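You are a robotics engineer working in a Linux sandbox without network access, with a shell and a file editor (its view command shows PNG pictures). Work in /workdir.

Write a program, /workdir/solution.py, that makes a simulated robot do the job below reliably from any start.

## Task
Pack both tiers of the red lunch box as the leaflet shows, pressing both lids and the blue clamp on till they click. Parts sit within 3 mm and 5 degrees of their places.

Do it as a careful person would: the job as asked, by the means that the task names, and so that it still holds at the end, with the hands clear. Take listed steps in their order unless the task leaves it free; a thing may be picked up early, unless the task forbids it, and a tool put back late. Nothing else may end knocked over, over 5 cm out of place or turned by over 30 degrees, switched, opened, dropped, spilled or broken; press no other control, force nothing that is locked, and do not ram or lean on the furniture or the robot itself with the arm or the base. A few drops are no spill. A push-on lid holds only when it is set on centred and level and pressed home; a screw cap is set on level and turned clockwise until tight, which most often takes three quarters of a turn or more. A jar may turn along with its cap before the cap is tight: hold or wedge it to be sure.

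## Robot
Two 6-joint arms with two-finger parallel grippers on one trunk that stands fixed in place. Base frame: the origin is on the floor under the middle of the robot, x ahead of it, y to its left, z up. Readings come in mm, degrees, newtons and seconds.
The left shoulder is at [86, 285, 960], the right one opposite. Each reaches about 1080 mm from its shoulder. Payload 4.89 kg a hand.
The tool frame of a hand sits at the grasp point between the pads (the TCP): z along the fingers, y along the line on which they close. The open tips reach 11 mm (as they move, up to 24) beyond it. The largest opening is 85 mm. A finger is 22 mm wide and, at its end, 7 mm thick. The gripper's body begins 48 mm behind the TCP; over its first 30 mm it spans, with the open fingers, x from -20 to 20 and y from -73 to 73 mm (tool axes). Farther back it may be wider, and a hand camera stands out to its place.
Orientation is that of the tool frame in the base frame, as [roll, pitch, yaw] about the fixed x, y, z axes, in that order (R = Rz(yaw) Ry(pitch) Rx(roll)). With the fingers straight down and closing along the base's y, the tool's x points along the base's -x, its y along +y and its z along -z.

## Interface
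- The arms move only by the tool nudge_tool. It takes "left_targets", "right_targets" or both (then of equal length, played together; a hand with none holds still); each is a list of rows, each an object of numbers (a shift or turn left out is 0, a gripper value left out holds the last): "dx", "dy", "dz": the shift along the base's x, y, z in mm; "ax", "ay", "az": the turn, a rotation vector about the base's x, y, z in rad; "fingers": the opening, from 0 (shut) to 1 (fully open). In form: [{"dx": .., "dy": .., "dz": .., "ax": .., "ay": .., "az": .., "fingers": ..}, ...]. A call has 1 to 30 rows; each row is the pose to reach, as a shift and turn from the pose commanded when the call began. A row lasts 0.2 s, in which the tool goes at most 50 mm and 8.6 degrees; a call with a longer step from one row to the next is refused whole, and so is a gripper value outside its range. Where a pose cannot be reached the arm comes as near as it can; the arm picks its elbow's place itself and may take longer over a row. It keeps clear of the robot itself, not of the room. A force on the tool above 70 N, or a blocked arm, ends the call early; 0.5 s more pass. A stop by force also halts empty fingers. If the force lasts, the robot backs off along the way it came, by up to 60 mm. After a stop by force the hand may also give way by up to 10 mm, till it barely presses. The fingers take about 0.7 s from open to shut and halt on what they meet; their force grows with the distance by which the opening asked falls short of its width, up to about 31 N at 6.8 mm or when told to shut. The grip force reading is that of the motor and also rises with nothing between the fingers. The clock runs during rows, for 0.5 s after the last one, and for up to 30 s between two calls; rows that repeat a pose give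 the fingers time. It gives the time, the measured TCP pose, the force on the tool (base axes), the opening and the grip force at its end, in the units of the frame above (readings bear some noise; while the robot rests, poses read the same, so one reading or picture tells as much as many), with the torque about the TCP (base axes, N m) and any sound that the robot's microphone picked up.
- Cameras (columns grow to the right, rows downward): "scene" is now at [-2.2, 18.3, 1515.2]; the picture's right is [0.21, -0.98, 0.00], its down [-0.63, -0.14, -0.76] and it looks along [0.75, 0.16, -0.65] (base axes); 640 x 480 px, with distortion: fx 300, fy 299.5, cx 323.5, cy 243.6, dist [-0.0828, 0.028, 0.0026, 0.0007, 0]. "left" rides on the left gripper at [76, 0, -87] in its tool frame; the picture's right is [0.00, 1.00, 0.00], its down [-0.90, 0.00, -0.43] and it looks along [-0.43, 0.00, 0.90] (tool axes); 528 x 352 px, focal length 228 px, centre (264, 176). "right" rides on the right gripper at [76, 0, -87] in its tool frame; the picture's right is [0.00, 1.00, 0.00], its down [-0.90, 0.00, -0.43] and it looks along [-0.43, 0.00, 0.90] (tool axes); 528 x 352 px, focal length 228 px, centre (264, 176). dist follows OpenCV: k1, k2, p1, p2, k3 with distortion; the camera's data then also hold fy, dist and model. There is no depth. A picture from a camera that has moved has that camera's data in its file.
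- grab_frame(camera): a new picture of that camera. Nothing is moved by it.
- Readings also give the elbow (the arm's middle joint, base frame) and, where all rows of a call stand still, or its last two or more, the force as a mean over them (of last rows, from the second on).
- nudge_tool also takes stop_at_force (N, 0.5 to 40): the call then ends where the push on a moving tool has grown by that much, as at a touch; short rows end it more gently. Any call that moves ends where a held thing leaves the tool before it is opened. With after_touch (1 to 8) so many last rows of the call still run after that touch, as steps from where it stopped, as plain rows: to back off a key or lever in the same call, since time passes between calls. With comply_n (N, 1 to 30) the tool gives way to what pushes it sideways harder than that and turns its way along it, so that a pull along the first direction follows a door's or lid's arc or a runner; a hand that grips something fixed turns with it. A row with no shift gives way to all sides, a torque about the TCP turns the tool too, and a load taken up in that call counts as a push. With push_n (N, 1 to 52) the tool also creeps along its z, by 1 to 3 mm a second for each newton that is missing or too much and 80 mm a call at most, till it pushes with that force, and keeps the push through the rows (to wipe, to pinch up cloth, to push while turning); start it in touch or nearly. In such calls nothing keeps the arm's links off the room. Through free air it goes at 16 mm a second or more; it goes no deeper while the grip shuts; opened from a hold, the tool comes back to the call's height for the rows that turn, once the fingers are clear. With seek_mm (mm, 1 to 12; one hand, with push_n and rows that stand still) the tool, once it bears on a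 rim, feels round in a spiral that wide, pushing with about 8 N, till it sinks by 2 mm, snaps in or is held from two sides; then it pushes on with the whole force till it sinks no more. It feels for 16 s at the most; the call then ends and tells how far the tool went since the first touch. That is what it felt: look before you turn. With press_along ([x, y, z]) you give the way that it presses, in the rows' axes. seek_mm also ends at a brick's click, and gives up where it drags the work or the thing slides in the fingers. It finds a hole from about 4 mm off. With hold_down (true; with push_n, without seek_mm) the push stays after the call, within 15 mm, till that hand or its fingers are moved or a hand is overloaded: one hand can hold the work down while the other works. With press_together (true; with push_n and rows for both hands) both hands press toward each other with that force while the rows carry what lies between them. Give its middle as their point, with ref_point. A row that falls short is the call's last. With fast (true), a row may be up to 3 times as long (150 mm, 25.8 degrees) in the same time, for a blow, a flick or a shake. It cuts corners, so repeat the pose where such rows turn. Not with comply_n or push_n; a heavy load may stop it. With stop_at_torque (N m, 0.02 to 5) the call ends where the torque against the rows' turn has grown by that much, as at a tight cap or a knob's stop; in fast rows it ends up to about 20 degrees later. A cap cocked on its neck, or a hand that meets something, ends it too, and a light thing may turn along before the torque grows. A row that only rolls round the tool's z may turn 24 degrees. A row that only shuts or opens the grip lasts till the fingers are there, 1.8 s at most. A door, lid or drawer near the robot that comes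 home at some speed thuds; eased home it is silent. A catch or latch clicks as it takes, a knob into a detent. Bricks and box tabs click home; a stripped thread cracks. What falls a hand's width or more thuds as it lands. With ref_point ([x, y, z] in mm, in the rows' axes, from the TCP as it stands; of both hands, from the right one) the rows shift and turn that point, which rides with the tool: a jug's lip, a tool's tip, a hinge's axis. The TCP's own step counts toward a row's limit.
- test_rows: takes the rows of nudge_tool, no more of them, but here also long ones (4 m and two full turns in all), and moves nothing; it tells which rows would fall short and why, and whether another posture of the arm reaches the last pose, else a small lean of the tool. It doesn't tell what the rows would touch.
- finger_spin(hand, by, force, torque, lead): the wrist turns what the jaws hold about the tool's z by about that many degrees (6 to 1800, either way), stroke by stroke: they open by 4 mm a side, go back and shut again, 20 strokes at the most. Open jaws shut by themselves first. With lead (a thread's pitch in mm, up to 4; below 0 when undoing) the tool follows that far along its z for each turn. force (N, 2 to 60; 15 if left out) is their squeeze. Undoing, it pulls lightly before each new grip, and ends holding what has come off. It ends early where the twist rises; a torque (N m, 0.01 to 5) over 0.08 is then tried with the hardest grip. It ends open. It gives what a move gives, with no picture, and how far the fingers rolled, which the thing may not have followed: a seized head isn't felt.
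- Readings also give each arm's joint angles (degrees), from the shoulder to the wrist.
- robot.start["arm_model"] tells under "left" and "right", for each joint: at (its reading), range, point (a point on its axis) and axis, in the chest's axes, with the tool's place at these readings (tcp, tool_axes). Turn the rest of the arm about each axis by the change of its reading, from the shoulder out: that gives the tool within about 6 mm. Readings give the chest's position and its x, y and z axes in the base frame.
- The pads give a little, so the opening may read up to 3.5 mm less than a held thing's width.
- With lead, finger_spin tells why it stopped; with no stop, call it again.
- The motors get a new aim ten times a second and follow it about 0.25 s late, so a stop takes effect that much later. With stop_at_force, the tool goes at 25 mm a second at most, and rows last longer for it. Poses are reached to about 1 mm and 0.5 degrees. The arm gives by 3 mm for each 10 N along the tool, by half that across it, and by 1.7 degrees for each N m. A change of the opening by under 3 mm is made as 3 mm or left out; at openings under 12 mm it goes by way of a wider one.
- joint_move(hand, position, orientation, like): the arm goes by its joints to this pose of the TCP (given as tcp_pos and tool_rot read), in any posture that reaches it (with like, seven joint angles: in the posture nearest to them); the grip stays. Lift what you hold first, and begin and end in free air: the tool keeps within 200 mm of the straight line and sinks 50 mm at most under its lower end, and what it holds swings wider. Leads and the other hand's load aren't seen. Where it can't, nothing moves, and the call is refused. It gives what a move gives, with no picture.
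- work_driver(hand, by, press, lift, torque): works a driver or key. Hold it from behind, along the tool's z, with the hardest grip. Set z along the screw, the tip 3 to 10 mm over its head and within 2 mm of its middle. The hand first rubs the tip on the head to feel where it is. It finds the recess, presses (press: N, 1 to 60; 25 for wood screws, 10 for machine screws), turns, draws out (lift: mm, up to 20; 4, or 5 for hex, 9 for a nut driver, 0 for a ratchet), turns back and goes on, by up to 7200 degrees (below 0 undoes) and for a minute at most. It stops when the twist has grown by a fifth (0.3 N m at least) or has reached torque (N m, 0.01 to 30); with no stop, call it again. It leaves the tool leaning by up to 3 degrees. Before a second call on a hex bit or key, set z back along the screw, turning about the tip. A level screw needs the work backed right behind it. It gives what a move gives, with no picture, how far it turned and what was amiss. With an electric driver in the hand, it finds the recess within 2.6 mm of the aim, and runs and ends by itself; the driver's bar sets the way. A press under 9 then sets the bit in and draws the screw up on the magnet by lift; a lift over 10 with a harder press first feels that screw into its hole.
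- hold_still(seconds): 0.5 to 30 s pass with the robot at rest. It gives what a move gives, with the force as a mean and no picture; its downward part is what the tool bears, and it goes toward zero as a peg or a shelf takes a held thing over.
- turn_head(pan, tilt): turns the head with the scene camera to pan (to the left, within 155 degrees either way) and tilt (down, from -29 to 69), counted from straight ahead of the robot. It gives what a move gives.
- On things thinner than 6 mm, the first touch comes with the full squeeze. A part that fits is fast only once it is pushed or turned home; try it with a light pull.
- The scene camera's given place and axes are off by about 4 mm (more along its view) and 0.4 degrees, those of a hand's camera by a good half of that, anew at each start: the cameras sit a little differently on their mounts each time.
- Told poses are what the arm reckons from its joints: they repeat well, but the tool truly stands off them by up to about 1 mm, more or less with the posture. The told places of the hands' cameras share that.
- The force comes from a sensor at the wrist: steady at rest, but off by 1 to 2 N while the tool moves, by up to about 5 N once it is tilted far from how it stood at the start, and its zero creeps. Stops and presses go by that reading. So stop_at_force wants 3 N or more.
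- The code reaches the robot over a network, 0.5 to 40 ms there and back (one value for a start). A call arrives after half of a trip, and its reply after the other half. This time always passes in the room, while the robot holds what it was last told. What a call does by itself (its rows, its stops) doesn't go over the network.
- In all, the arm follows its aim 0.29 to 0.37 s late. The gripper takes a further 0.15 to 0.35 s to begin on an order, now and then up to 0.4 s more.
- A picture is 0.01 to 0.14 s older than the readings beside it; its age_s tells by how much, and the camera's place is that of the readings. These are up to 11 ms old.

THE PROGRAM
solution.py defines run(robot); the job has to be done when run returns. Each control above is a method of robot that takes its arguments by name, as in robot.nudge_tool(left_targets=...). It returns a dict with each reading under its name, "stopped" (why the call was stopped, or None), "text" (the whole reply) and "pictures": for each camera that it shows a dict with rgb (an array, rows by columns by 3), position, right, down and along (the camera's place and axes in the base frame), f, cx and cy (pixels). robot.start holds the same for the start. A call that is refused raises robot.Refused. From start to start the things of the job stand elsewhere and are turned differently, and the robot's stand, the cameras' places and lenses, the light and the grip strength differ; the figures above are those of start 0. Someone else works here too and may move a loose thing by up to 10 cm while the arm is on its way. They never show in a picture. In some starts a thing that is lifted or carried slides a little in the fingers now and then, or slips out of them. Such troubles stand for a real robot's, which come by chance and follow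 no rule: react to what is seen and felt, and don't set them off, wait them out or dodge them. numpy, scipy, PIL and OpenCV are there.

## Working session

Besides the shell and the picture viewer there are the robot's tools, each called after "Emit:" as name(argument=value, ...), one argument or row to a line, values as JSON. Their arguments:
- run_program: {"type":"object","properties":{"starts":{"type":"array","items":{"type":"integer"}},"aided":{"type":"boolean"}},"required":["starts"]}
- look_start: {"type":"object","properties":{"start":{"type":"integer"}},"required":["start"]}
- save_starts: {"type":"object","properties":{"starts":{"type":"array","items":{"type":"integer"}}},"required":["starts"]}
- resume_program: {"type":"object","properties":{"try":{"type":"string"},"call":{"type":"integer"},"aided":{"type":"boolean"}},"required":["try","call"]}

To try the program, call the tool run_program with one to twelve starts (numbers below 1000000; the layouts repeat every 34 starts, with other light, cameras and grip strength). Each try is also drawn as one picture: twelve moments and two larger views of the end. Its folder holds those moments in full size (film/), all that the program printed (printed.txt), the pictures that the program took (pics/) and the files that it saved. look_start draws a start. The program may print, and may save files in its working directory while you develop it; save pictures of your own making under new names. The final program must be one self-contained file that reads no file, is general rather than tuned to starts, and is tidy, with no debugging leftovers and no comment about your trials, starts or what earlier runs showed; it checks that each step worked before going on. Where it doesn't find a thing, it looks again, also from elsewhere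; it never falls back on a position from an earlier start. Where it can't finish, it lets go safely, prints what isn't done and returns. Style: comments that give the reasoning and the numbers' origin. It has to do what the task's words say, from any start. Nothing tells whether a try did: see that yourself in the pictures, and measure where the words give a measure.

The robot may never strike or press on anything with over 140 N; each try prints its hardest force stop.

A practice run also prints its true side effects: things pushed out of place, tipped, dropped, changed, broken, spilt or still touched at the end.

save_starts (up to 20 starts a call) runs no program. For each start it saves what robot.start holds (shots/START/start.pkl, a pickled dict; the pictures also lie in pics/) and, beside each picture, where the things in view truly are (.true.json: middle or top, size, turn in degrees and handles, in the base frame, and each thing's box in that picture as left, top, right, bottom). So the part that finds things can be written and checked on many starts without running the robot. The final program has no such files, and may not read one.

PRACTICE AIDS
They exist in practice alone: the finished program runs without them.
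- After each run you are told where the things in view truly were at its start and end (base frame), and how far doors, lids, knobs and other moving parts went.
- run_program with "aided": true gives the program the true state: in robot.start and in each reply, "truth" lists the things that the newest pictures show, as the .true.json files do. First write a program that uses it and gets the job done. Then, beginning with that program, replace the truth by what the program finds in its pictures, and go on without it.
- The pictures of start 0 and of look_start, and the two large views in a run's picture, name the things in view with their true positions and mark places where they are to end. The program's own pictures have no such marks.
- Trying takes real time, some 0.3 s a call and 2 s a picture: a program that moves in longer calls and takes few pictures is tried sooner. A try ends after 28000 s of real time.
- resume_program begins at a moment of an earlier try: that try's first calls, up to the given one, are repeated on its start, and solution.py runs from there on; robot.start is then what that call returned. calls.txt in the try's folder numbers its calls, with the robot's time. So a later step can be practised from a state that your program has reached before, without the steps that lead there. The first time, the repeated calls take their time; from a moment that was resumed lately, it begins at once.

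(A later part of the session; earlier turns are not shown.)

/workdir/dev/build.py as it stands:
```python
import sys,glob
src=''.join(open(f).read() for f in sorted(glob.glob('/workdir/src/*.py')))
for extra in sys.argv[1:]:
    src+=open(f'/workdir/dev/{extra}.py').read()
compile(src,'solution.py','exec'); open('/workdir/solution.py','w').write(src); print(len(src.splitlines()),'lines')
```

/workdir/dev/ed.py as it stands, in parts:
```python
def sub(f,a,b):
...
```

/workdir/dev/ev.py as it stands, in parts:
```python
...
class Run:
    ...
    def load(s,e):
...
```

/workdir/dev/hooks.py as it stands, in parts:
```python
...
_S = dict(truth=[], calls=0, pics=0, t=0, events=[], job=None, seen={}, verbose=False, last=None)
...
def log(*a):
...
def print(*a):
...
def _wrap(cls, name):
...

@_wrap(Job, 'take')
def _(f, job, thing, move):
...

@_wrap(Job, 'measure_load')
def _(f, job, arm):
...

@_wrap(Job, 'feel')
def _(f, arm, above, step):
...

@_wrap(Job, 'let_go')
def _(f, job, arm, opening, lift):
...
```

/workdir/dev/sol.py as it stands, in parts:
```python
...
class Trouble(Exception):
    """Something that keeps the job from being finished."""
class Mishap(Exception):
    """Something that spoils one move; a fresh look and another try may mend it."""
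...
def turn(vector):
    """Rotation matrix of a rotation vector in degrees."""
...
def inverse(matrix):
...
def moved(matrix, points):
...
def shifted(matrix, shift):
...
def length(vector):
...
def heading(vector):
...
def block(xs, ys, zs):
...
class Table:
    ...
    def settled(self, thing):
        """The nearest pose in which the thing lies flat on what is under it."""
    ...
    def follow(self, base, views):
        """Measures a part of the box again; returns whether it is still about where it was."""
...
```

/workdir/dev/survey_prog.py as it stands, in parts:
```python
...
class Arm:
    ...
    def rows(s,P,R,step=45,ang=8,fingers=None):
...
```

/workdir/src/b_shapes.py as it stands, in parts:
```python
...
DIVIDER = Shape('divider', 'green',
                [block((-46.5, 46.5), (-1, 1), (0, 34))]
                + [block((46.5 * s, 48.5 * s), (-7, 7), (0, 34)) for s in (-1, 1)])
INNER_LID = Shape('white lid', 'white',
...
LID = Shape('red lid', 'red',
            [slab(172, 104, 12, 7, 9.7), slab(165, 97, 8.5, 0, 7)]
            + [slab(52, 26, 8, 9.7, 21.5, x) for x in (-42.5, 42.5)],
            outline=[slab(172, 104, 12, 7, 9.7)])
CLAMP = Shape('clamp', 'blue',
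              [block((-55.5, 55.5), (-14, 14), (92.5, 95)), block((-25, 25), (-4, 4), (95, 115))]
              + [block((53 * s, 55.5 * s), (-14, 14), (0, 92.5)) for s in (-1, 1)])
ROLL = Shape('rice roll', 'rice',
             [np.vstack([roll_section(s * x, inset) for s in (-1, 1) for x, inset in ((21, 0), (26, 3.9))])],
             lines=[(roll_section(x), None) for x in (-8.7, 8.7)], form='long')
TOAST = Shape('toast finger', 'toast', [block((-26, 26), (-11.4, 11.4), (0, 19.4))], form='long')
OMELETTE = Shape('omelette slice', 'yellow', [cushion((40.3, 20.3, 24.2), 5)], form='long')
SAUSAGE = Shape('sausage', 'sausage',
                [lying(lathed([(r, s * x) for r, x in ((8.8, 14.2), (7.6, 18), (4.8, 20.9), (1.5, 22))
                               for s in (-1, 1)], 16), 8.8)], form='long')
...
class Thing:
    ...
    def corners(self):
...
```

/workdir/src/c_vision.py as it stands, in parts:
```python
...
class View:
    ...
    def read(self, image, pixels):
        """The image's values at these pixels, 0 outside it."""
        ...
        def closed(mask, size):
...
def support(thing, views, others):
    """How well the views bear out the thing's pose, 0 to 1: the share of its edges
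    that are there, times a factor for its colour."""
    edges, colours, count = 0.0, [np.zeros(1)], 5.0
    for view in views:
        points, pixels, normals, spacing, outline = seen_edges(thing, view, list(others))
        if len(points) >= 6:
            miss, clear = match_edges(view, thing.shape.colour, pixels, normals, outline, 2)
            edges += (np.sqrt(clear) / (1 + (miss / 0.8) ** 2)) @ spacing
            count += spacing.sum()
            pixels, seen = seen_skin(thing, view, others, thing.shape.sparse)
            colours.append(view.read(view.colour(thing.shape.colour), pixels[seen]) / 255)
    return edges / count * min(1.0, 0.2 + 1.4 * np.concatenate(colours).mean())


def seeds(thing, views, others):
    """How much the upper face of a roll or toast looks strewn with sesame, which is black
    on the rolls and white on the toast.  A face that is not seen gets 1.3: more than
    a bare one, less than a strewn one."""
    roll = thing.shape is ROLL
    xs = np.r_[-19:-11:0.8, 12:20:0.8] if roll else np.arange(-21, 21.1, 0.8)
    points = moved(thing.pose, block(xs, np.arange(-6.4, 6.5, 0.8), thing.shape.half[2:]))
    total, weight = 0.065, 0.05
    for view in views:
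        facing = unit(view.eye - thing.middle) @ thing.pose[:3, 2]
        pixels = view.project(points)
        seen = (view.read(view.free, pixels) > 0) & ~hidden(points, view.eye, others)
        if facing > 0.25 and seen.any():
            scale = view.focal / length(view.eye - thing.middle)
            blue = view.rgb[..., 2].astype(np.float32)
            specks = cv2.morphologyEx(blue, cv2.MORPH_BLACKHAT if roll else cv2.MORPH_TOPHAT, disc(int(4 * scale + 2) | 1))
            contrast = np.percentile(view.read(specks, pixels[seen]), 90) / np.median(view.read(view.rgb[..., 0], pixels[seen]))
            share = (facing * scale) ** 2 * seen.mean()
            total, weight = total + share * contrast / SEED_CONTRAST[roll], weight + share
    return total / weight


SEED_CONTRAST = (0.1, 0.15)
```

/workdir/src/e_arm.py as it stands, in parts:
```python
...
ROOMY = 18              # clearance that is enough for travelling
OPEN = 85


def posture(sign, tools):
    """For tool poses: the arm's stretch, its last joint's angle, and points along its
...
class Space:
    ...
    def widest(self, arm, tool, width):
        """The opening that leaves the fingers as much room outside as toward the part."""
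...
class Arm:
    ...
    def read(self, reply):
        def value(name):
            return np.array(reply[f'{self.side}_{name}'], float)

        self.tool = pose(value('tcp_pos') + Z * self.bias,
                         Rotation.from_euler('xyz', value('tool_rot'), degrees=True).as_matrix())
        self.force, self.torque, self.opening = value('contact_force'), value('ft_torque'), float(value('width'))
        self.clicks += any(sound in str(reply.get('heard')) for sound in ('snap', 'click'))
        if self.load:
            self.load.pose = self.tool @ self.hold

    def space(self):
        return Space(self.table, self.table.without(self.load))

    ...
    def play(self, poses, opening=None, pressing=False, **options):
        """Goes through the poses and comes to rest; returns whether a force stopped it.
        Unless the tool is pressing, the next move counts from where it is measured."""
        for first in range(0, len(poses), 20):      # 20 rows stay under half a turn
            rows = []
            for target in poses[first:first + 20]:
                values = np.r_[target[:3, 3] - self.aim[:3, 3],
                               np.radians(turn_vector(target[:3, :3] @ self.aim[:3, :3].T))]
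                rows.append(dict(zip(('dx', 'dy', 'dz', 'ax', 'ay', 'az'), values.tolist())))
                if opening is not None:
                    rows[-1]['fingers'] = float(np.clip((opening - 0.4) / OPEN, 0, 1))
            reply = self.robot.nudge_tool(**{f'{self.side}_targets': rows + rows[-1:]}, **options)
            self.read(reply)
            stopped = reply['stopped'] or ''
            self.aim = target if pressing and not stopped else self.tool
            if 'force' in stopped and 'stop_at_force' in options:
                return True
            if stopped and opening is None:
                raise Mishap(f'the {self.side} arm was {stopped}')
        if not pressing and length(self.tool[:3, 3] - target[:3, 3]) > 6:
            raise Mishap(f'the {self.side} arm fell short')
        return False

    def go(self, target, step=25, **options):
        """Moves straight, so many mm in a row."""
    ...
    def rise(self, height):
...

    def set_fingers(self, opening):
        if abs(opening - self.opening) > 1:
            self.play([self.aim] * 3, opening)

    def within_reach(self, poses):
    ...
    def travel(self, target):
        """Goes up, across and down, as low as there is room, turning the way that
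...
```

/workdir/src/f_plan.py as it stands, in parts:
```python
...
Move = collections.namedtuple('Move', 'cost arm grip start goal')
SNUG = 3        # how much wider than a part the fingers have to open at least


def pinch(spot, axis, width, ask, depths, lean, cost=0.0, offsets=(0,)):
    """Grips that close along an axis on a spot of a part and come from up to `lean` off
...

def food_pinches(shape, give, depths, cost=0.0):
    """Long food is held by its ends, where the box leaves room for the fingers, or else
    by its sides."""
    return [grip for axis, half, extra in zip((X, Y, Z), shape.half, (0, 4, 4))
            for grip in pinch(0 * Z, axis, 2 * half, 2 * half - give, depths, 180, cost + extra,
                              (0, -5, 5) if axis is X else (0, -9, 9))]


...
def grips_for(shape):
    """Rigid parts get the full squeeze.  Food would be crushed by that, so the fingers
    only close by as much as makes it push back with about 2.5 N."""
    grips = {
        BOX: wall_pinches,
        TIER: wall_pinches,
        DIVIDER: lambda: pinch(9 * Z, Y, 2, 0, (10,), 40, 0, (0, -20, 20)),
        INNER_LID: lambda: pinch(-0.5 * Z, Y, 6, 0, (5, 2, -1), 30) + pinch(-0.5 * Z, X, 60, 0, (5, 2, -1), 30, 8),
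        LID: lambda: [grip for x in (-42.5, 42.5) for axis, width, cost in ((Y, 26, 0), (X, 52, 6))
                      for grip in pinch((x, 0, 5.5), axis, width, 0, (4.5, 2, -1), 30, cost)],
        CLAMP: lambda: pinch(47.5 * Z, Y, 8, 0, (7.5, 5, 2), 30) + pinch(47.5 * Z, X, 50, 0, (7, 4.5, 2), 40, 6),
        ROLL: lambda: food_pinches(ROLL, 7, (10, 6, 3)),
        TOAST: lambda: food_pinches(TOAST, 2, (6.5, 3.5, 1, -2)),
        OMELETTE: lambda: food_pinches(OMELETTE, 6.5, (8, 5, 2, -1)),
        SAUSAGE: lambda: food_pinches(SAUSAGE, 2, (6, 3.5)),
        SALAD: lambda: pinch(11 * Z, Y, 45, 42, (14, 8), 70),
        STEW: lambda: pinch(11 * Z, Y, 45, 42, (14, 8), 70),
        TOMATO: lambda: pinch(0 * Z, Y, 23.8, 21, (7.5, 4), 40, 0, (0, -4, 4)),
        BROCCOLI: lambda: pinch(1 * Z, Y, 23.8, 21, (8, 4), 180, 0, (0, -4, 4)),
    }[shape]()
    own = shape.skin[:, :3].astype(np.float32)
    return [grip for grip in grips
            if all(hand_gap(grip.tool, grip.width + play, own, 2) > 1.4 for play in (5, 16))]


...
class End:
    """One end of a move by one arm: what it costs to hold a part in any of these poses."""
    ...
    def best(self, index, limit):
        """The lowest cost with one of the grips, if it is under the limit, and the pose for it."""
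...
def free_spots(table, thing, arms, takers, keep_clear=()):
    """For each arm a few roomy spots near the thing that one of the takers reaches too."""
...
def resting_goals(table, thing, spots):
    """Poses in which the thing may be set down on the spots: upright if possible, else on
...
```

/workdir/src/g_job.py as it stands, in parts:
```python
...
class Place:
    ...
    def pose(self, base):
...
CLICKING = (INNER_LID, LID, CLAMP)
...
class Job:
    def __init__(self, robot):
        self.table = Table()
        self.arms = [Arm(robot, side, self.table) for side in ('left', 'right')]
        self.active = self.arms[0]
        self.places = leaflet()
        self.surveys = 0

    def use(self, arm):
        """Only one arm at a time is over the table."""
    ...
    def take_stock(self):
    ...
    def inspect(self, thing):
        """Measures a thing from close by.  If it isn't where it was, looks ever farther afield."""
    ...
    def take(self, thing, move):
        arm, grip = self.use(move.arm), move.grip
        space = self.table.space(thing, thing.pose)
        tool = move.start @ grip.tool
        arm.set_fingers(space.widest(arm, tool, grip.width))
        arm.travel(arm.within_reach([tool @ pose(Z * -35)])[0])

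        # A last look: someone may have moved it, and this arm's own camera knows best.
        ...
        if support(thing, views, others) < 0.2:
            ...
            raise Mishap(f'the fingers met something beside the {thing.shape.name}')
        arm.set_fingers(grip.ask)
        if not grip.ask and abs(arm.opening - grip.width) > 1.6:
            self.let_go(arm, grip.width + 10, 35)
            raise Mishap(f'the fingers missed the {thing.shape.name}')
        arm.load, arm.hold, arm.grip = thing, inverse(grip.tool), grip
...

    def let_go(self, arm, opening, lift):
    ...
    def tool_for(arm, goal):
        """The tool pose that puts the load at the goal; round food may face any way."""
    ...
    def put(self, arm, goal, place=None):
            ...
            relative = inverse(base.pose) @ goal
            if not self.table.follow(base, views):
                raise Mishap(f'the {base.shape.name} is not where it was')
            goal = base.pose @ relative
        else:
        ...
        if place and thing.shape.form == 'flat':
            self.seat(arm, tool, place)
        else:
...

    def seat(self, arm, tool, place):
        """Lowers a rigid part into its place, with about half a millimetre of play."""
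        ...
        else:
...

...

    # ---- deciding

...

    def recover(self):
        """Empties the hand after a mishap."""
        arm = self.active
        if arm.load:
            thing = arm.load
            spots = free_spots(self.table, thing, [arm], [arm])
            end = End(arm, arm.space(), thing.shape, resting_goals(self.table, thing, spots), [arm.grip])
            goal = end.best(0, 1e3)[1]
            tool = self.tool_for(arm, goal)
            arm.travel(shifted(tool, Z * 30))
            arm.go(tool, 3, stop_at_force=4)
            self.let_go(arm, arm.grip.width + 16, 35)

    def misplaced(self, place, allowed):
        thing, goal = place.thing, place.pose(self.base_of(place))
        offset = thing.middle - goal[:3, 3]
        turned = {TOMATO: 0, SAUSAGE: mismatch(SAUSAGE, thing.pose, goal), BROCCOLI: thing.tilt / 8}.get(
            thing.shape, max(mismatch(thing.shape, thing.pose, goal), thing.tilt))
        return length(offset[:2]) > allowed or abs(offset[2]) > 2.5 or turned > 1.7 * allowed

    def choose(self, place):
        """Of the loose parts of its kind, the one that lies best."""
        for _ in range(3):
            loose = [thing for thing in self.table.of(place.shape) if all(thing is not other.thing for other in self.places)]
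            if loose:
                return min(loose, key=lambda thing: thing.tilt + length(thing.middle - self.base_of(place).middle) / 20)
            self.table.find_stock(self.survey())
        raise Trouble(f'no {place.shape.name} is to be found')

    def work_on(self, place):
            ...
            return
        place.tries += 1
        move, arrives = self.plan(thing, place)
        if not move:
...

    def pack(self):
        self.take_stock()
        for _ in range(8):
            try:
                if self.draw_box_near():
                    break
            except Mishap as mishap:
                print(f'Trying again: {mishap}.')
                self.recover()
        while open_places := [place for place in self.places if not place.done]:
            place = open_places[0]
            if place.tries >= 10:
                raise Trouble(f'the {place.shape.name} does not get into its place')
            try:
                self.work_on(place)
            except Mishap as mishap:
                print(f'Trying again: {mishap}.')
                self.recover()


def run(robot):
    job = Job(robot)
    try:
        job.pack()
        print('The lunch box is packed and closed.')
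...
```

```bash
cd /workdir/dev; cat > p1.py <<'E'
from ed import sub
sub('b_shapes.py','''                [block((-46.5, 46.5), (-1, 1), (0, 34))]
                + [block((46.5 * s, 48.5 * s), (-7, 7), (0, 34)) for s in (-1, 1)])''','''                [block((-46.2, 46.2), (-1.45, 1.45), (0, 34.2))]
                + [block((46.2 * s, 48.3 * s), (-6.9, 6.9), (0, 34.2)) for s in (-1, 1)])''')
sub('c_vision.py','edges, colours, count = 0.0, [np.zeros(1)], 5.0','edges, colours, count = 0.0, [np.full(1, 0.5)], 5.0')
sub('c_vision.py','''    roll = thing.shape is ROLL
''','''    roll = thing.shape is ROLL
    usual = 0.15 if roll else 0.1       # half the seeds' contrast
''')
sub('c_vision.py','contrast / SEED_CONTRAST[roll], weight','contrast / usual, weight')
sub('c_vision.py','''

SEED_CONTRAST = (0.1, 0.15)
''','')
sub('e_arm.py','''        self.force, self.torque, self.opening = value('contact_force'), value('ft_torque'), float(value('width'))
''','''        self.force, self.torque = value('contact_force'), 1000 * value('ft_torque')
        self.opening, self.squeeze = float(value('width')), float(value('grasp_force'))
''')
sub('e_arm.py','''    def space(self):
        return Space''','''    def sense(self, count=4):
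        """Force, torque (N mm) and grip force at rest, as means that even out their noise."""
        readings = []
        for _ in range(count):
            self.read(self.robot.hold_still(seconds=0.5))
            readings.append((self.force, self.torque, self.squeeze))
        return [np.mean(values, 0) for values in zip(*readings)]

    def space(self):
        return Space''')
sub('e_arm.py','''        """Goes through the poses and comes to rest; returns whether a force stopped it.
        Unless the tool is pressing, the next move counts from where it is measured."""''','''        """Goes through the poses and comes to rest; returns whether a touch ended it early.
        Unless the tool is pressing, the next move counts from where it is measured."""''')
sub('e_arm.py','''            reply = self.robot.nudge_tool(**{f'{self.side}_targets': rows + rows[-1:]}, **options)
''','''            try:
                reply = self.robot.nudge_tool(**{f'{self.side}_targets': rows + rows[-1:]}, **options)
            except self.robot.Refused as refusal:
                raise Mishap(f'a move was refused ({refusal})') from refusal
''')
sub('e_arm.py','''            if 'force' in stopped and 'stop_at_force' in options:
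                return True
            if stopped and opening is None:
''','''            if ('force' in stopped and 'stop_at_force' in options) or (stopped and opening is not None):
                return True
            if stopped:
''')
sub('e_arm.py','''    def set_fingers(self, opening):
        if abs(opening - self.opening) > 1:
            self.play([self.aim] * 3, opening)
''','''    def set_fingers(self, opening, rows=3):
        """The call is repeated if it ends early, as it does when the pads lose touch for a moment."""
        if abs(opening - self.opening) > 1:
            for _ in range(6):
                if not self.play([self.aim] * rows, opening):
                    break

    def close_on(self, grip):
        """Grips a part; returns whether the fingers hold it.  They follow an order only to half a
        millimetre, which is much for a gentle grip, so a slack one is taken anew, a bit tighter."""
        if not grip.ask:
            self.set_fingers(0)
            return abs(self.opening - grip.width) < 1.6
        for tighter in (0, 0.2, 0.5, 0.9, 1.4):
            self.set_fingers(grip.ask - tighter, 10)
            if self.sense()[2] > SLACK:
                return True
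            self.set_fingers(grip.width + SNUG)
        return False

    def feels_load(self):
        return self.sense()[2] > SLACK / 2 if self.grip.ask else self.opening > self.grip.width / 2
''')
sub('e_arm.py','''OPEN = 85
''','''OPEN = 85
SNUG = 3                # how much wider than a part the fingers have to open at least
SLACK = 0.6             # least grip force on food; empty fingers read up to 0.2
''')
sub('f_plan.py','''SNUG = 3        # how much wider than a part the fingers have to open at least
''','')
sub('f_plan.py','''def food_pinches(shape, give, depths, cost=0.0):
    """Long food is held by its ends, where the box leaves room for the fingers, or else
    by its sides."""
    return [grip for axis, half, extra in zip((X, Y, Z), shape.half, (0, 4, 4))
            for grip in pinch(0 * Z, axis, 2 * half, 2 * half - give, depths, 180, cost + extra,
''','''def food_pinches(shape, gives, depths):
    """Long food is held by its ends, where the box leaves room for the fingers, or else
    by its sides.  The fingers press it in by `gives`, along each of its axes."""
    return [grip for axis, half, give, cost in zip((X, Y, Z), shape.half, gives, (0, 4, 4))
            for grip in pinch(0 * Z, axis, 2 * half, 2 * half - give, depths, 180, cost,
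''')
sub('f_plan.py','''    """Rigid parts get the full squeeze.  Food would be crushed by that, so the fingers
    only close by as much as makes it push back with about 2.5 N."""''','''    """Rigid parts get the full squeeze.  Soft food would be crushed by that, so the fingers
    only close by as much as makes it push back with 1 to 2 N, ten times its weight."""''')
sub('f_plan.py','pinch(9 * Z, Y, 2, 0, (10,), 40, 0, (0, -20, 20))','pinch(9 * Z, Y, 2.9, 0, (10,), 40, 0, (0, -20, 20))')
sub('f_plan.py','food_pinches(ROLL, 7,','food_pinches(ROLL, (2.8, 2, 2),')
sub('f_plan.py','food_pinches(TOAST, 2,','food_pinches(TOAST, (0.8, 0.8, 0.8),')
sub('f_plan.py','food_pinches(OMELETTE, 6.5,','food_pinches(OMELETTE, (2.4, 1.7, 1.8),')
sub('f_plan.py','food_pinches(SAUSAGE, 2,','food_pinches(SAUSAGE, (4, 4, 4),')
sub('f_plan.py','pinch(0 * Z, Y, 23.8, 21,','pinch(0 * Z, Y, 23.8, 22.5,')
sub('f_plan.py','pinch(1 * Z, Y, 23.8, 21,','pinch(1 * Z, Y, 23.8, 19,')
s=open('/workdir/src/f_plan.py').read()
s+='''

class Fitting:
    """Feels a rigid part into its place.  It weighs many guesses at how far the part is off
    (along, across, turned) by how well they explain where it has borne so far."""

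    # Spots where a part can bear, mirrored to all four corners: x, y, the direction in which
    # it is then too far off, its play that way, and how much too high it then stays.
    PLUG = ((82, 40, 1, 0, 0.5, 7), (74, 48, 0, 1, 0.5, 7))
    SPOTS = {DIVIDER: ((48, 7, 1, 0, 0.6, 42), (47, 7, 0, 1, 0.45, 32)),      # the box's rim, its ribs
             CLAMP: ((53, 14, -1, 0, 1, 92), (54, 14, 0, 1, 1, 31))}          # the lid, the box's lugs

    def __init__(self, shape):
        signs = block((-1, 1), (-1, 1), [1])[:, [0, 1, 0, 1, 2, 2]]
        spots = (np.array(self.SPOTS.get(shape, self.PLUG))[:, None] * signs).reshape(-1, 6)
        x, y, nx, ny, self.play, self.heights = spots.T
        self.spots, self.slopes = spots[:, :2], np.array([nx, ny, np.radians(x * ny - y * nx)])
        self.random = np.random.default_rng(0)
        self.guesses = self.random.standard_t(4, (4000, 3)) * (0.7, 0.7, 0.35)
        self.weights = np.ones(len(self.guesses))

    def bearing(self, offset):
        return (self.guesses + offset) @ self.slopes > self.play

    def next_offset(self, offset, above, lever):
        """The best offset to try after the part, at this one, bore so high at this spot."""
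        bearing = self.bearing(offset)
        height = (bearing * self.heights).max(1)
        spots = np.where((bearing & (self.heights == height[:, None]))[..., None], self.spots, np.nan)
        apart = np.fmax(np.fmax(np.fmin.reduce(spots, 1) - lever, lever - np.fmax.reduce(spots, 1)), 0)
        likely = 0.1 + np.exp(-((apart / (0.3 * np.abs(self.spots).max(0) + 2)) ** 2).sum(1) / 2)
        self.weights *= np.where(height > 0, likely * (0.1 + np.exp(-((height - above) / 6) ** 2)), 0.004)
        self.guesses += self.random.normal(size=self.guesses.shape) * (0.12, 0.12, 0.06)    # the box shifts a little
        trials = -self.guesses[self.random.choice(len(self.weights), 300, p=self.weights / self.weights.sum())]
        return max(trials, key=lambda trial: self.weights @ ~self.bearing(trial).any(1))
'''
open('/workdir/src/f_plan.py','w').write(s)
sub('g_job.py','''        arm.set_fingers(grip.ask)
        if not grip.ask and abs(arm.opening - grip.width) > 1.6:
            self.let_go(arm, grip.width + 10, 35)
''','''        if not arm.close_on(grip):
            self.let_go(arm, space.widest(arm, tool, grip.width), 35)
''')
s=open('/workdir/src/g_job.py').read()
a=s.index('    def seat(self'); b=s.index('    # ---- deciding')
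s=s[:a]+'''    def seat(self, arm, goal):
        """Lowers a rigid part into its place, where it has about half a millimetre of play."""
        thing, fitting, offset = arm.load, Fitting(arm.load.shape), np.zeros(3)
        for _ in range(14):
            tool = goal @ pose((*offset[:2], 0), turn(Z * offset[2])) @ inverse(arm.hold)
            arm.go(pose(np.r_[tool[:2, 3], arm.tool[2, 3]], tool[:3, :3]))
            free = arm.sense()
            arm.go(shifted(tool, Z * -1), 1.5, stop_at_force=4)
            above, tried = arm.tool[2, 3] - tool[2, 3], inverse(goal) @ thing.pose
            if above < fitting.heights.min() / 2:
                if self.press_home(arm, tool):
                    return
                lever = np.zeros(2)
            else:
                lever = self.feel(arm, free)
            offset = fitting.next_offset(np.r_[tried[:2, 3], heading(tried[:3, 0])], above, lever)
            arm.go(shifted(arm.tool, Z * (max(fitting.heights.min() - above, 0) + 3)))
        arm.rise(30)
        raise Mishap(f'the {thing.shape.name} does not go in')

    @staticmethod
    def press_home(arm, tool):
        """Presses the part down, till it clicks if it has a catch; returns whether it did."""
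        clicks, catch = arm.clicks, arm.load.shape in CLICKING
        while arm.clicks == clicks and arm.force[2] < (38 if catch else 5) and arm.aim[2, 3] > tool[2, 3] - 18:
            arm.go(shifted(arm.aim, Z * -2), pressing=True)
        arm.go(shifted(arm.aim, Z * (arm.tool[2, 3] - arm.aim[2, 3])))
        return arm.clicks > clicks or not catch

    @staticmethod
    def feel(arm, free):
        """Presses lightly on whatever is in the way.  The torque tells where the part bears."""
        arm.go(shifted(arm.aim, Z * -2.5), pressing=True)
        force, torque, _ = (now - before for now, before in zip(arm.sense(), free))
        drop = arm.tool[2, 3] - arm.load.corners()[:, 2].min()
        lever = np.cross(Z, torque + drop * np.cross(Z, force)) / max(force[2], 1)
        return moved(inverse(arm.load.pose), arm.tool[:3, 3] + lever)[:2]

'''+s[b:]
s=s.replace('self.seat(arm, tool, place)','self.seat(arm, goal)')
a=s.index('    def recover(self'); b=s.index('    def misplaced')
s=s[:a]+'''    def recover(self):
        """Empties the hand after a mishap.  What it may still hold is set down on a free spot."""
        arm = self.active
        thing = arm.load
        if not thing:
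            return
        if not arm.feels_load():
            self.let_go(arm, arm.opening, 20)
            thing.pose = self.table.settled(thing)
            return
        goals = resting_goals(self.table, thing, free_spots(self.table, thing, [arm], [arm]))
        goal = End(arm, arm.space(), thing.shape, goals, [arm.grip]).best(0, 1e3)[1]
        tool = self.tool_for(arm, pose(goals[0][0][:3, 3], thing.pose[:3, :3]) if goal is None else goal)
        arm.travel(shifted(tool, Z * 40))
        arm.go(tool, 3, stop_at_force=4)
        self.let_go(arm, arm.grip.width + 16, 35)

    def attempt(self, step, *arguments):
        """Runs one step of the job and returns its result; None after a mishap."""
        try:
            self.recover()
            if self.strayed:
                self.inspect(self.strayed)
                self.strayed = None
            return step(*arguments)
        except Mishap as mishap:
            print(f'Trying again: {mishap}.')

'''+s[b:]
a=s.index('    def pack(self')
s=s[:a]+'''    def pack(self):
        self.take_stock()
        for _ in range(8):
            if self.attempt(self.draw_box_near):
                break
        while open_places := [place for place in self.places if not place.done]:
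            place = open_places[0]
            if place.tries > 12:
                raise Trouble(f'the {place.shape.name} does not get into its place')
            self.attempt(self.work_on, place)
            place.tries += 1


def run(robot):
    job = Job(robot)
    try:
        job.pack()
        print('The lunch box is packed and closed.')
    except (Trouble, Mishap) as trouble:
        print(f'Stopping: {trouble}. Not done:', ', '.join(place.shape.name for place in job.places if not place.done))
    for _ in range(3):
        if job.attempt(job.use, None) is not None:
            break
'''
s=s.replace('''        place.tries += 1
        move, arrives''','''        move, arrives''')
s=s.replace('''        self.surveys = 0
''','''        self.surveys = 0
        self.strayed = None         # a part of the box that has to be found again
''')
s=s.replace('''            if not self.table.follow(base, views):
''','''            if not self.table.follow(base, views):
                self.strayed = base
''')
s=s.replace('''    for _ in range(3):
        if job.attempt(job.use, None) is not None:
            break
''','''    job.strayed = None
    for arm in (job.active, *job.arms):
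        job.attempt(arm.park)
''')
open('/workdir/src/g_job.py','w').write(s)
s=open('/workdir/dev/hooks.py').read()
a=s.index("@_wrap(Job, 'feel')"); b=s.index("@_wrap(Job, 'let_go')")
s=s[:a]+'''@_wrap(Fitting, 'next_offset')
def _(f, fitting, offset, above, lever):
    r = f(fitting, offset, above, lever)
    log(f'  feel at {np.round(offset, 2)} above {above:.1f} lever {lever} F {_S["F"]:.1f} -> {r}')
    return r


@_wrap(Job, 'feel')
def _(f, arm, free):
    r = f(arm, free); _S['F'] = arm.force[2] - free[0][2]
    return r


@_wrap(Job, 'press_home')
def _(f, arm, tool):
    out = []; go = arm.go; _S['F'] = 0
    def logged(*a, **k):
        r = go(*a, **k); out.append(f'{arm.tool[2, 3] - tool[2, 3]:.1f}/{arm.force[2]:.0f}N/{length(arm.torque[:2]) / 1000:.1f}'); return r
    arm.go = logged; z = arm.tool[2, 3] - tool[2, 3]
    try:
        r = f(arm, tool)
    finally:
        del arm.go
    log(f'  press from {z:.1f}: {r}', ' '.join(out))
    return r


@_wrap(Arm, 'close_on')
def _(f, arm, grip):
    out = []; sense = arm.sense
    def logged(*a):
        r = sense(*a); out.append(f'{arm.opening}/{r[2]:.1f}'); return r
    arm.sense = logged
    try:
        r = f(arm, grip)
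    finally:
        del arm.sense
    log(f'  close w{grip.width:.1f} {r} {arm.opening}/{arm.squeeze}', ' '.join(out))
    return r


'''+s[b:]
a=s.index("@_wrap(Job, 'take')"); b=s.index("@_wrap(Job, 'measure_load')")
s=s[:a]+s[b:]
open('/workdir/dev/hooks.py','w').write(s)
E
python p1.py; cat > exp7.py <<'E'


_leaflet = leaflet


def leaflet():
    return [p for p in _leaflet() if p.shape.form == 'flat']
E
cat > t14.py <<'E'
from data import *
rng=np.random.default_rng(1)
for sh in (DIVIDER,LID,CLAMP):
    ns=[];t0=time.time()
    for k in range(40):
        F=Fitting(sh); e=rng.normal(size=3)*(.9,.9,.4); u=np.zeros(3)
        for n in range(20):
            b=(e+u)@F.slopes>F.play*0.9
            if not b.any(): break
            h=F.heights[b].max(); b&=F.heights==h
            lever=F.spots[b].mean(0)+rng.normal(size=2)*3
            u=F.next_offset(u,h+rng.normal(),lever); e+=rng.normal(size=3)*(.08,.08,.04)
        ns.append(n)
    print(sh.name,np.bincount(ns),time.time()-t0)
E
python t14.py; python build.py hooks exp7
```

```text
divider [4 4 9 8 4 1 2 0 1 0 0 0 1 2 1 0 0 1 0 2] 5.44289755821228
red lid [ 2  5  5  1  5  2  0  0  0  0  0  0  1  0  1  0  0  0  0 18] 12.191757440567017
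clamp [23 11  4  1  0  0  0  1] 0.9083738327026367
2217 lines
```

```bash
cd /workdir/dev; cat > p2.py <<'E'
s=open('/workdir/src/f_plan.py').read()
a=s.index('        x, y, nx, ny, self.play')
s=s[:a]+'''        x, y, nx, ny, self.play, self.heights = spots.T
        self.spots, self.slopes = spots[:, :2], np.array([nx, ny, np.radians(x * ny - y * nx)])
        self.random = np.random.default_rng(0)
        self.guesses = self.random.standard_t(4, (6000, 3)) * (0.7, 0.7, 0.35)
        self.doubt = self.random.uniform(0.5, 1.2, (6000, 1))       # about the play

    def bearing(self, offset):
        return (self.guesses + offset) @ self.slopes > self.play * self.doubt

    def next_offset(self, offset, above, lever):
        """The best offset to try after the part, at this one, bore so high at this spot."""
        bearing = self.bearing(offset)
        height = (bearing * self.heights).max(1)
        spots = np.where((bearing & (self.heights == height[:, None]))[..., None], self.spots, np.nan)
        apart = np.fmax(np.fmax(np.fmin.reduce(spots, 1) - lever, lever - np.fmax.reduce(spots, 1)), 0)
        likely = 0.05 + np.exp(-((apart / (0.2 * np.abs(self.spots).max(0) + 2)) ** 2).sum(1) / 2)
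        weights = np.where(height > 0, likely * (0.1 + np.exp(-((height - above) / 6) ** 2)), 0.01)
        self.guesses = self.random.choice(self.guesses, len(weights), p=weights / weights.sum())
        self.guesses += self.random.normal(size=self.guesses.shape) * (0.12, 0.12, 0.06)    # the box may shift a little
        return max(-self.guesses[:200], key=lambda trial: np.mean(~self.bearing(trial).any(1)))
'''
open('/workdir/src/f_plan.py','w').write(s)
E
python p2.py; python t14.py;  python build.py hooks exp7
```

```text
divider [ 3  6 16  9  2  3  1] 3.6097960472106934
red lid [2 2 5 3 6 4 1 2 0 1 3 0 0 0 1 0 2 1 0 7] 11.8843355178833
clamp [15 21  3  1] 1.208956003189087
2217 lines
```

Emit:
run_program(
  starts=[34,36,37,38,39,40],
  aided=true,
)

```text
start 34: the program ran to its end; ended at 3167 s after 2523 calls; force stops 0; side effects: none; picture: runs/019_start34/film.png
truly, at the start (base frame, mm): lunch box middle [755.0, 228.0, 753.0], turned -175.0 degrees; box divider middle [579.0, 204.0, 747.0], turned -176.0 degrees; side dish tier middle [723.0, 380.0, 753.0], turned -1.0 degrees; rice roll middle [730.0, -286.0, 745.0], turned -9.0 degrees; rice roll middle [951.0, 115.0, 745.0], turned 38.0 degrees; rice roll middle [885.0, -261.0, 745.0], turned 135.0 degrees; sesame toast finger middle [689.0, 107.0, 746.0], turned 60.0 degrees; sesame toast finger middle [732.0, -66.0, 752.0], turned -127.0 degrees; salad cup middle [916.0, 242.0, 743.0], turned -135.0 degrees; stew cup middle [675.0, 9.0, 755.0], turned -78.0 degrees; omelette slice middle [880.0, 139.0, 740.0], turned 11.0 degrees; omelette slice middle [587.0, -143.0, 742.0], turned 82.0 degrees; small sausage middle [854.0, -108.0, 751.0], turned 169.0 degrees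; small sausage middle [987.0, -218.0, 739.0], turned 43.0 degrees; cherry tomato middle [593.0, -211.0, 741.0], turned -22.0 degrees; cherry tomato middle [710.0, -169.0, 753.0], turned -171.0 degrees
truly, at the end (base frame, mm): lunch box middle [773.0, 218.0, 753.0], turned -175.0 degrees; side dish tier middle [774.0, 218.0, 808.0], turned 5.0 degrees; rice roll middle [730.0, -286.0, 745.0], turned -9.0 degrees; rice roll middle [951.0, 115.0, 745.0], turned 38.0 degrees; rice roll middle [885.0, -261.0, 745.0], turned 135.0 degrees; sesame toast finger middle [689.0, 107.0, 746.0], turned 60.0 degrees; sesame toast finger middle [732.0, -66.0, 752.0], turned -127.0 degrees; stew cup middle [675.0, 9.0, 755.0], turned -78.0 degrees; omelette slice middle [880.0, 139.0, 740.0], turned 11.0 degrees; omelette slice middle [587.0, -143.0, 742.0], turned 82.0 degrees; small sausage middle [854.0, -108.0, 751.0], turned 169.0 degrees; small sausage middle [987.0, -218.0, 739.0], turned 43.0 degrees; cherry tomato middle [593.0, -211.0, 741.0], turned -22.0 degrees; cherry tomato middle [710.0, -169.0, 753.0], turned -171.0 degrees; broccoli floret middle [725.0, 4.0, 754.0], turned 9.0 degrees; broccoli floret middle [758.0, -184.0, 754.0], turned -141.0 degrees
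[2520]   let go at bottom 0.6 F [ 0.1  1.8 -0.4] opening 25.8>42.0

start 36: the program ran to its end; ended at 3455 s after 2710 calls; force stops 0; side effects: none; picture: runs/019_start36/film.png
truly, at the start (base frame, mm): lunch box middle [774.0, 193.0, 753.0], turned -95.0 degrees; box divider middle [678.0, 362.0, 747.0], turned 21.0 degrees; side dish tier middle [803.0, 396.0, 753.0], turned 106.0 degrees; rice roll middle [921.0, 187.0, 745.0], turned -88.0 degrees; rice roll middle [799.0, 28.0, 757.0], turned 56.0 degrees; rice roll middle [702.0, -288.0, 745.0], turned -31.0 degrees; sesame toast finger middle [778.0, -300.0, 740.0], turned 108.0 degrees; sesame toast finger middle [630.0, -125.0, 752.0], turned 51.0 degrees; salad cup middle [656.0, 166.0, 743.0], turned -108.0 degrees; stew cup middle [929.0, -152.0, 751.0], turned 129.0 degrees; omelette slice middle [597.0, 97.0, 742.0], turned -9.0 degrees; omelette slice middle [964.0, 268.0, 742.0], turned 86.0 degrees; small sausage middle [905.0, 25.0, 751.0], turned -68.0 degrees; small sausage middle [596.0, -253.0, 739.0], turned 89.0 degrees; cherry tomato middle [595.0, -182.0, 741.0], turned -66.0 degrees; cherry tomato middle [871.0, -225.0, 753.0], turned 82.0 degrees
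truly, at the end (base frame, mm): lunch box middle [782.0, 172.0, 753.0], turned -91.0 degrees; side dish tier middle [782.0, 173.0, 808.0], turned -90.0 degrees; rice roll middle [921.0, 187.0, 745.0], turned -88.0 degrees; rice roll middle [799.0, 28.0, 757.0], turned 56.0 degrees; rice roll middle [702.0, -288.0, 745.0], turned -31.0 degrees; sesame toast finger middle [778.0, -300.0, 740.0], turned 108.0 degrees; sesame toast finger middle [630.0, -125.0, 752.0], turned 51.0 degrees; salad cup middle [656.0, 166.0, 743.0], turned -108.0 degrees; stew cup middle [929.0, -152.0, 751.0], turned 129.0 degrees; omelette slice middle [597.0, 97.0, 742.0], turned -9.0 degrees; omelette slice middle [964.0, 268.0, 742.0], turned 86.0 degrees; small sausage middle [905.0, 25.0, 751.0], turned -68.0 degrees; small sausage middle [596.0, -253.0, 739.0], turned 89.0 degrees; cherry tomato middle [595.0, -182.0, 741.0], turned -66.0 degrees; cherry tomato middle [871.0, -225.0, 753.0], turned 82.0 degrees; broccoli floret middle [679.0, -201.0, 754.0], turned -48.0 degrees
[2707]   let go at bottom -0.5 F [ 2.   0.5 -0.2] opening 26.0>42.0

start 37: the program ran to its end; ended at 3240 s after 2566 calls; force stops 0; side effects: none; picture: runs/019_start37/film.png
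truly, at the start (base frame, mm): lunch box middle [815.0, -17.0, 753.0], turned -90.0 degrees; box divider middle [705.0, 67.0, 747.0], turned 172.0 degrees; side dish tier middle [690.0, 208.0, 753.0], turned 3.0 degrees; rice roll middle [965.0, -326.0, 745.0], turned -10.0 degrees; rice roll middle [650.0, -510.0, 745.0], turned 69.0 degrees; rice roll middle [865.0, -177.0, 757.0], turned 164.0 degrees; sesame toast finger middle [622.0, -398.0, 752.0], turned -177.0 degrees; sesame toast finger middle [587.0, -130.0, 740.0], turned -20.0 degrees; salad cup middle [596.0, -28.0, 743.0], turned -144.0 degrees; stew cup middle [847.0, -297.0, 755.0], turned 38.0 degrees; omelette slice middle [657.0, -68.0, 742.0], turned 83.0 degrees; omelette slice middle [960.0, -208.0, 742.0], turned -18.0 degrees; small sausage middle [890.0, -407.0, 751.0], turned -1.0 degrees; small sausage middle [757.0, -299.0, 751.0], turned -29.0 degrees; cherry tomato middle [730.0, -489.0, 741.0], turned -133.0 degrees; cherry tomato middle [810.0, -184.0, 753.0], turned 150.0 degrees
truly, at the end (base frame, mm): lunch box middle [832.0, -22.0, 753.0], turned -94.0 degrees; side dish tier middle [833.0, -22.0, 808.0], turned -94.0 degrees; rice roll middle [965.0, -326.0, 745.0], turned -10.0 degrees; rice roll middle [650.0, -510.0, 745.0], turned 69.0 degrees; rice roll middle [865.0, -177.0, 757.0], turned 164.0 degrees; sesame toast finger middle [622.0, -398.0, 752.0], turned -177.0 degrees; sesame toast finger middle [587.0, -130.0, 740.0], turned -20.0 degrees; salad cup middle [596.0, -28.0, 743.0], turned -144.0 degrees; stew cup middle [847.0, -297.0, 755.0], turned 38.0 degrees; omelette slice middle [657.0, -68.0, 742.0], turned 83.0 degrees; omelette slice middle [960.0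, -208.0, 742.0], turned -18.0 degrees; small sausage middle [890.0, -407.0, 751.0], turned -1.0 degrees; small sausage middle [757.0, -299.0, 751.0], turned -29.0 degrees; cherry tomato middle [730.0, -489.0, 741.0], turned -133.0 degrees; cherry tomato middle [810.0, -184.0, 753.0], turned 150.0 degrees; broccoli floret middle [756.0, -169.0, 754.0], turned 10.0 degrees
[2563]   let go at bottom -0.6 F [1.3 0.6 1.9] opening 26.0>42.0

start 38: the program ran to its end; ended at 3058 s after 2380 calls; force stops 0; side effects: none; picture: runs/019_start38/film.png
truly, at the start (base frame, mm): lunch box middle [756.0, 77.0, 753.0], turned -90.0 degrees; box divider middle [643.0, 266.0, 747.0], turned -33.0 degrees; side dish tier middle [826.0, 297.0, 753.0], turned 12.0 degrees; rice roll middle [590.0, -34.0, 745.0], turned -1.0 degrees; rice roll middle [600.0, -383.0, 745.0], turned 60.0 degrees; rice roll middle [955.0, -256.0, 752.0], turned -89.0 degrees; sesame toast finger middle [742.0, -367.0, 748.0], turned -16.0 degrees; sesame toast finger middle [614.0, -138.0, 746.0], turned -147.0 degrees; salad cup middle [755.0, -176.0, 755.0], turned 102.0 degrees; stew cup middle [807.0, -365.0, 750.0], turned 174.0 degrees; omelette slice middle [590.0, 38.0, 742.0], turned 68.0 degrees; omelette slice middle [666.0, -268.0, 754.0], turned 21.0 degrees; small sausage middle [779.0, -100.0, 751.0], turned 56.0 degrees; small sausage middle [921.0, 122.0, 739.0], turned 9.0 degrees; cherry tomato middle [867.0, 42.0, 741.0], turned -164.0 degrees; cherry tomato middle [920.0, -324.0, 753.0], turned -128.0 degrees
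truly, at the end (base frame, mm): lunch box middle [728.0, 54.0, 753.0], turned -95.0 degrees; side dish tier middle [728.0, 54.0, 808.0], turned -96.0 degrees; rice roll middle [590.0, -34.0, 745.0], turned -1.0 degrees; rice roll middle [600.0, -383.0, 745.0], turned 60.0 degrees; rice roll middle [957.0, -257.0, 751.0], turned -87.0 degrees; sesame toast finger middle [742.0, -370.0, 747.0], turned -15.0 degrees; sesame toast finger middle [601.0, -149.0, 741.0], turned 33.0 degrees; salad cup middle [755.0, -178.0, 755.0], turned 102.0 degrees; stew cup middle [807.0, -368.0, 750.0], turned 173.0 degrees; omelette slice middle [590.0, 38.0, 742.0], turned 68.0 degrees; omelette slice middle [666.0, -270.0, 754.0], turned 21.0 degrees; small sausage middle [779.0, -103.0, 751.0], turned 56.0 degrees; small sausage middle [921.0, 122.0, 739.0], turned 9.0 degrees; cherry tomato middle [867.0, 42.0, 741.0], turned -164.0 degrees; cherry tomato middle [921.0, -326.0, 753.0], turned -128.0 degrees; broccoli floret middle [882.0, -216.0, 754.0], turned -72.0 degrees
[2378]   let go at bottom 124.1 F [0.8 0.5 0. ] opening 0.0>0.0

start 39: the program ran to its end; ended at 1031 s after 486 calls; force stops 0; side effects: none; picture: runs/019_start39/film.png
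truly, at the start (base frame, mm): lunch box middle [839.0, 143.0, 753.0], turned 179.0 degrees; box divider middle [620.0, 205.0, 747.0], turned -174.0 degrees; side dish tier middle [783.0, 353.0, 753.0], turned 129.0 degrees; rice roll middle [683.0, 197.0, 745.0], turned -114.0 degrees; rice roll middle [962.0, -221.0, 746.0], turned 24.0 degrees; rice roll middle [720.0, -200.0, 757.0], turned -92.0 degrees; sesame toast finger middle [633.0, 49.0, 745.0], turned -26.0 degrees; sesame toast finger middle [725.0, -322.0, 740.0], turned -67.0 degrees; salad cup middle [882.0, 29.0, 751.0], turned 170.0 degrees; stew cup middle [806.0, -333.0, 743.0], turned 1.0 degrees; omelette slice middle [818.0, -82.0, 754.0], turned 20.0 degrees; omelette slice middle [656.0, -281.0, 754.0], turned 144.0 degrees; small sausage middle [618.0, -203.0, 751.0], turned -147.0 degrees; small sausage middle [842.0, -264.0, 751.0], turned 0.0 degrees; cherry tomato middle [582.0, -288.0, 741.0], turned 37.0 degrees; cherry tomato middle [628.0, -74.0, 753.0], turned 16.0 degrees
truly, at the end (base frame, mm): lunch box middle [840.0, 144.0, 753.0], turned 179.0 degrees; box divider middle [814.0, 144.0, 751.0], turned 0.0 degrees; side dish tier middle [706.0, 374.0, 753.0], turned 156.0 degrees; rice roll middle [683.0, 197.0, 745.0], turned -114.0 degrees; rice roll middle [962.0, -221.0, 746.0], turned 24.0 degrees; rice roll middle [720.0, -200.0, 757.0], turned -92.0 degrees; sesame toast finger middle [633.0, 49.0, 745.0], turned -26.0 degrees; sesame toast finger middle [725.0, -322.0, 740.0], turned -67.0 degrees; salad cup middle [882.0, 29.0, 751.0], turned 170.0 degrees; stew cup middle [806.0, -333.0, 743.0], turned 1.0 degrees; omelette slice middle [818.0, -82.0, 754.0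], turned 20.0 degrees; omelette slice middle [656.0, -281.0, 754.0], turned 144.0 degrees; small sausage middle [618.0, -203.0, 751.0], turned -147.0 degrees; small sausage middle [842.0, -264.0, 751.0], turned 0.0 degrees; cherry tomato middle [582.0, -288.0, 741.0], turned 37.0 degrees; cherry tomato middle [628.0, -74.0, 753.0], turned 16.0 degrees
[483]   let go at bottom 0.1 F [ 0.6 -0.2  1.3] opening 6.1>22.0

start 40: the program ran to its end; ended at 2300 s after 1632 calls; force stops 0; side effects: none; picture: runs/019_start40/film.png
truly, at the start (base frame, mm): lunch box middle [758.0, 34.0, 753.0], turned -96.0 degrees; box divider middle [759.0, 321.0, 747.0], turned 43.0 degrees; side dish tier middle [771.0, 197.0, 753.0], turned 1.0 degrees; rice roll middle [886.0, 16.0, 745.0], turned -40.0 degrees; rice roll middle [699.0, -316.0, 757.0], turned 107.0 degrees; rice roll middle [868.0, -66.0, 752.0], turned 159.0 degrees; sesame toast finger middle [633.0, -41.0, 740.0], turned -62.0 degrees; sesame toast finger middle [601.0, -408.0, 741.0], turned -149.0 degrees; salad cup middle [646.0, -123.0, 755.0], turned 15.0 degrees; stew cup middle [784.0, -386.0, 755.0], turned -36.0 degrees; omelette slice middle [596.0, -216.0, 742.0], turned 64.0 degrees; omelette slice middle [627.0, 155.0, 742.0], turned 105.0 degrees; small sausage middle [857.0, -442.0, 739.0], turned -29.0 degrees; small sausage middle [970.0, -275.0, 739.0], turned -92.0 degrees; cherry tomato middle [973.0, -123.0, 741.0], turned -72.0 degrees; cherry tomato middle [900.0, -383.0, 753.0], turned -93.0 degrees
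truly, at the end (base frame, mm): lunch box middle [775.0, 31.0, 753.0], turned -100.0 degrees; side dish tier middle [775.0, 31.0, 808.0], turned 80.0 degrees; rice roll middle [886.0, 16.0, 745.0], turned -40.0 degrees; rice roll middle [699.0, -316.0, 757.0], turned 107.0 degrees; rice roll middle [868.0, -66.0, 752.0], turned 159.0 degrees; sesame toast finger middle [633.0, -41.0, 740.0], turned -62.0 degrees; sesame toast finger middle [601.0, -408.0, 741.0], turned -149.0 degrees; salad cup middle [646.0, -123.0, 755.0], turned 15.0 degrees; stew cup middle [784.0, -386.0, 755.0], turned -36.0 degrees; omelette slice middle [596.0, -216.0, 742.0], turned 64.0 degrees; omelette slice middle [627.0, 155.0, 742.0], turned 105.0 degrees; small sausage middle [857.0, -442.0, 739.0], turned -29.0 degrees; small sausage middle [970.0, -275.0, 739.0], turned -92.0 degrees; cherry tomato middle [973.0, -123.0, 741.0], turned -72.0 degrees; cherry tomato middle [900.0, -383.0, 753.0], turned -93.0 degrees; broccoli floret middle [848.0, -133.0, 754.0], turned 155.0 degrees
[1630] >> Stopping: the red lid does not get into its place. Not done: red lid, clamp
```

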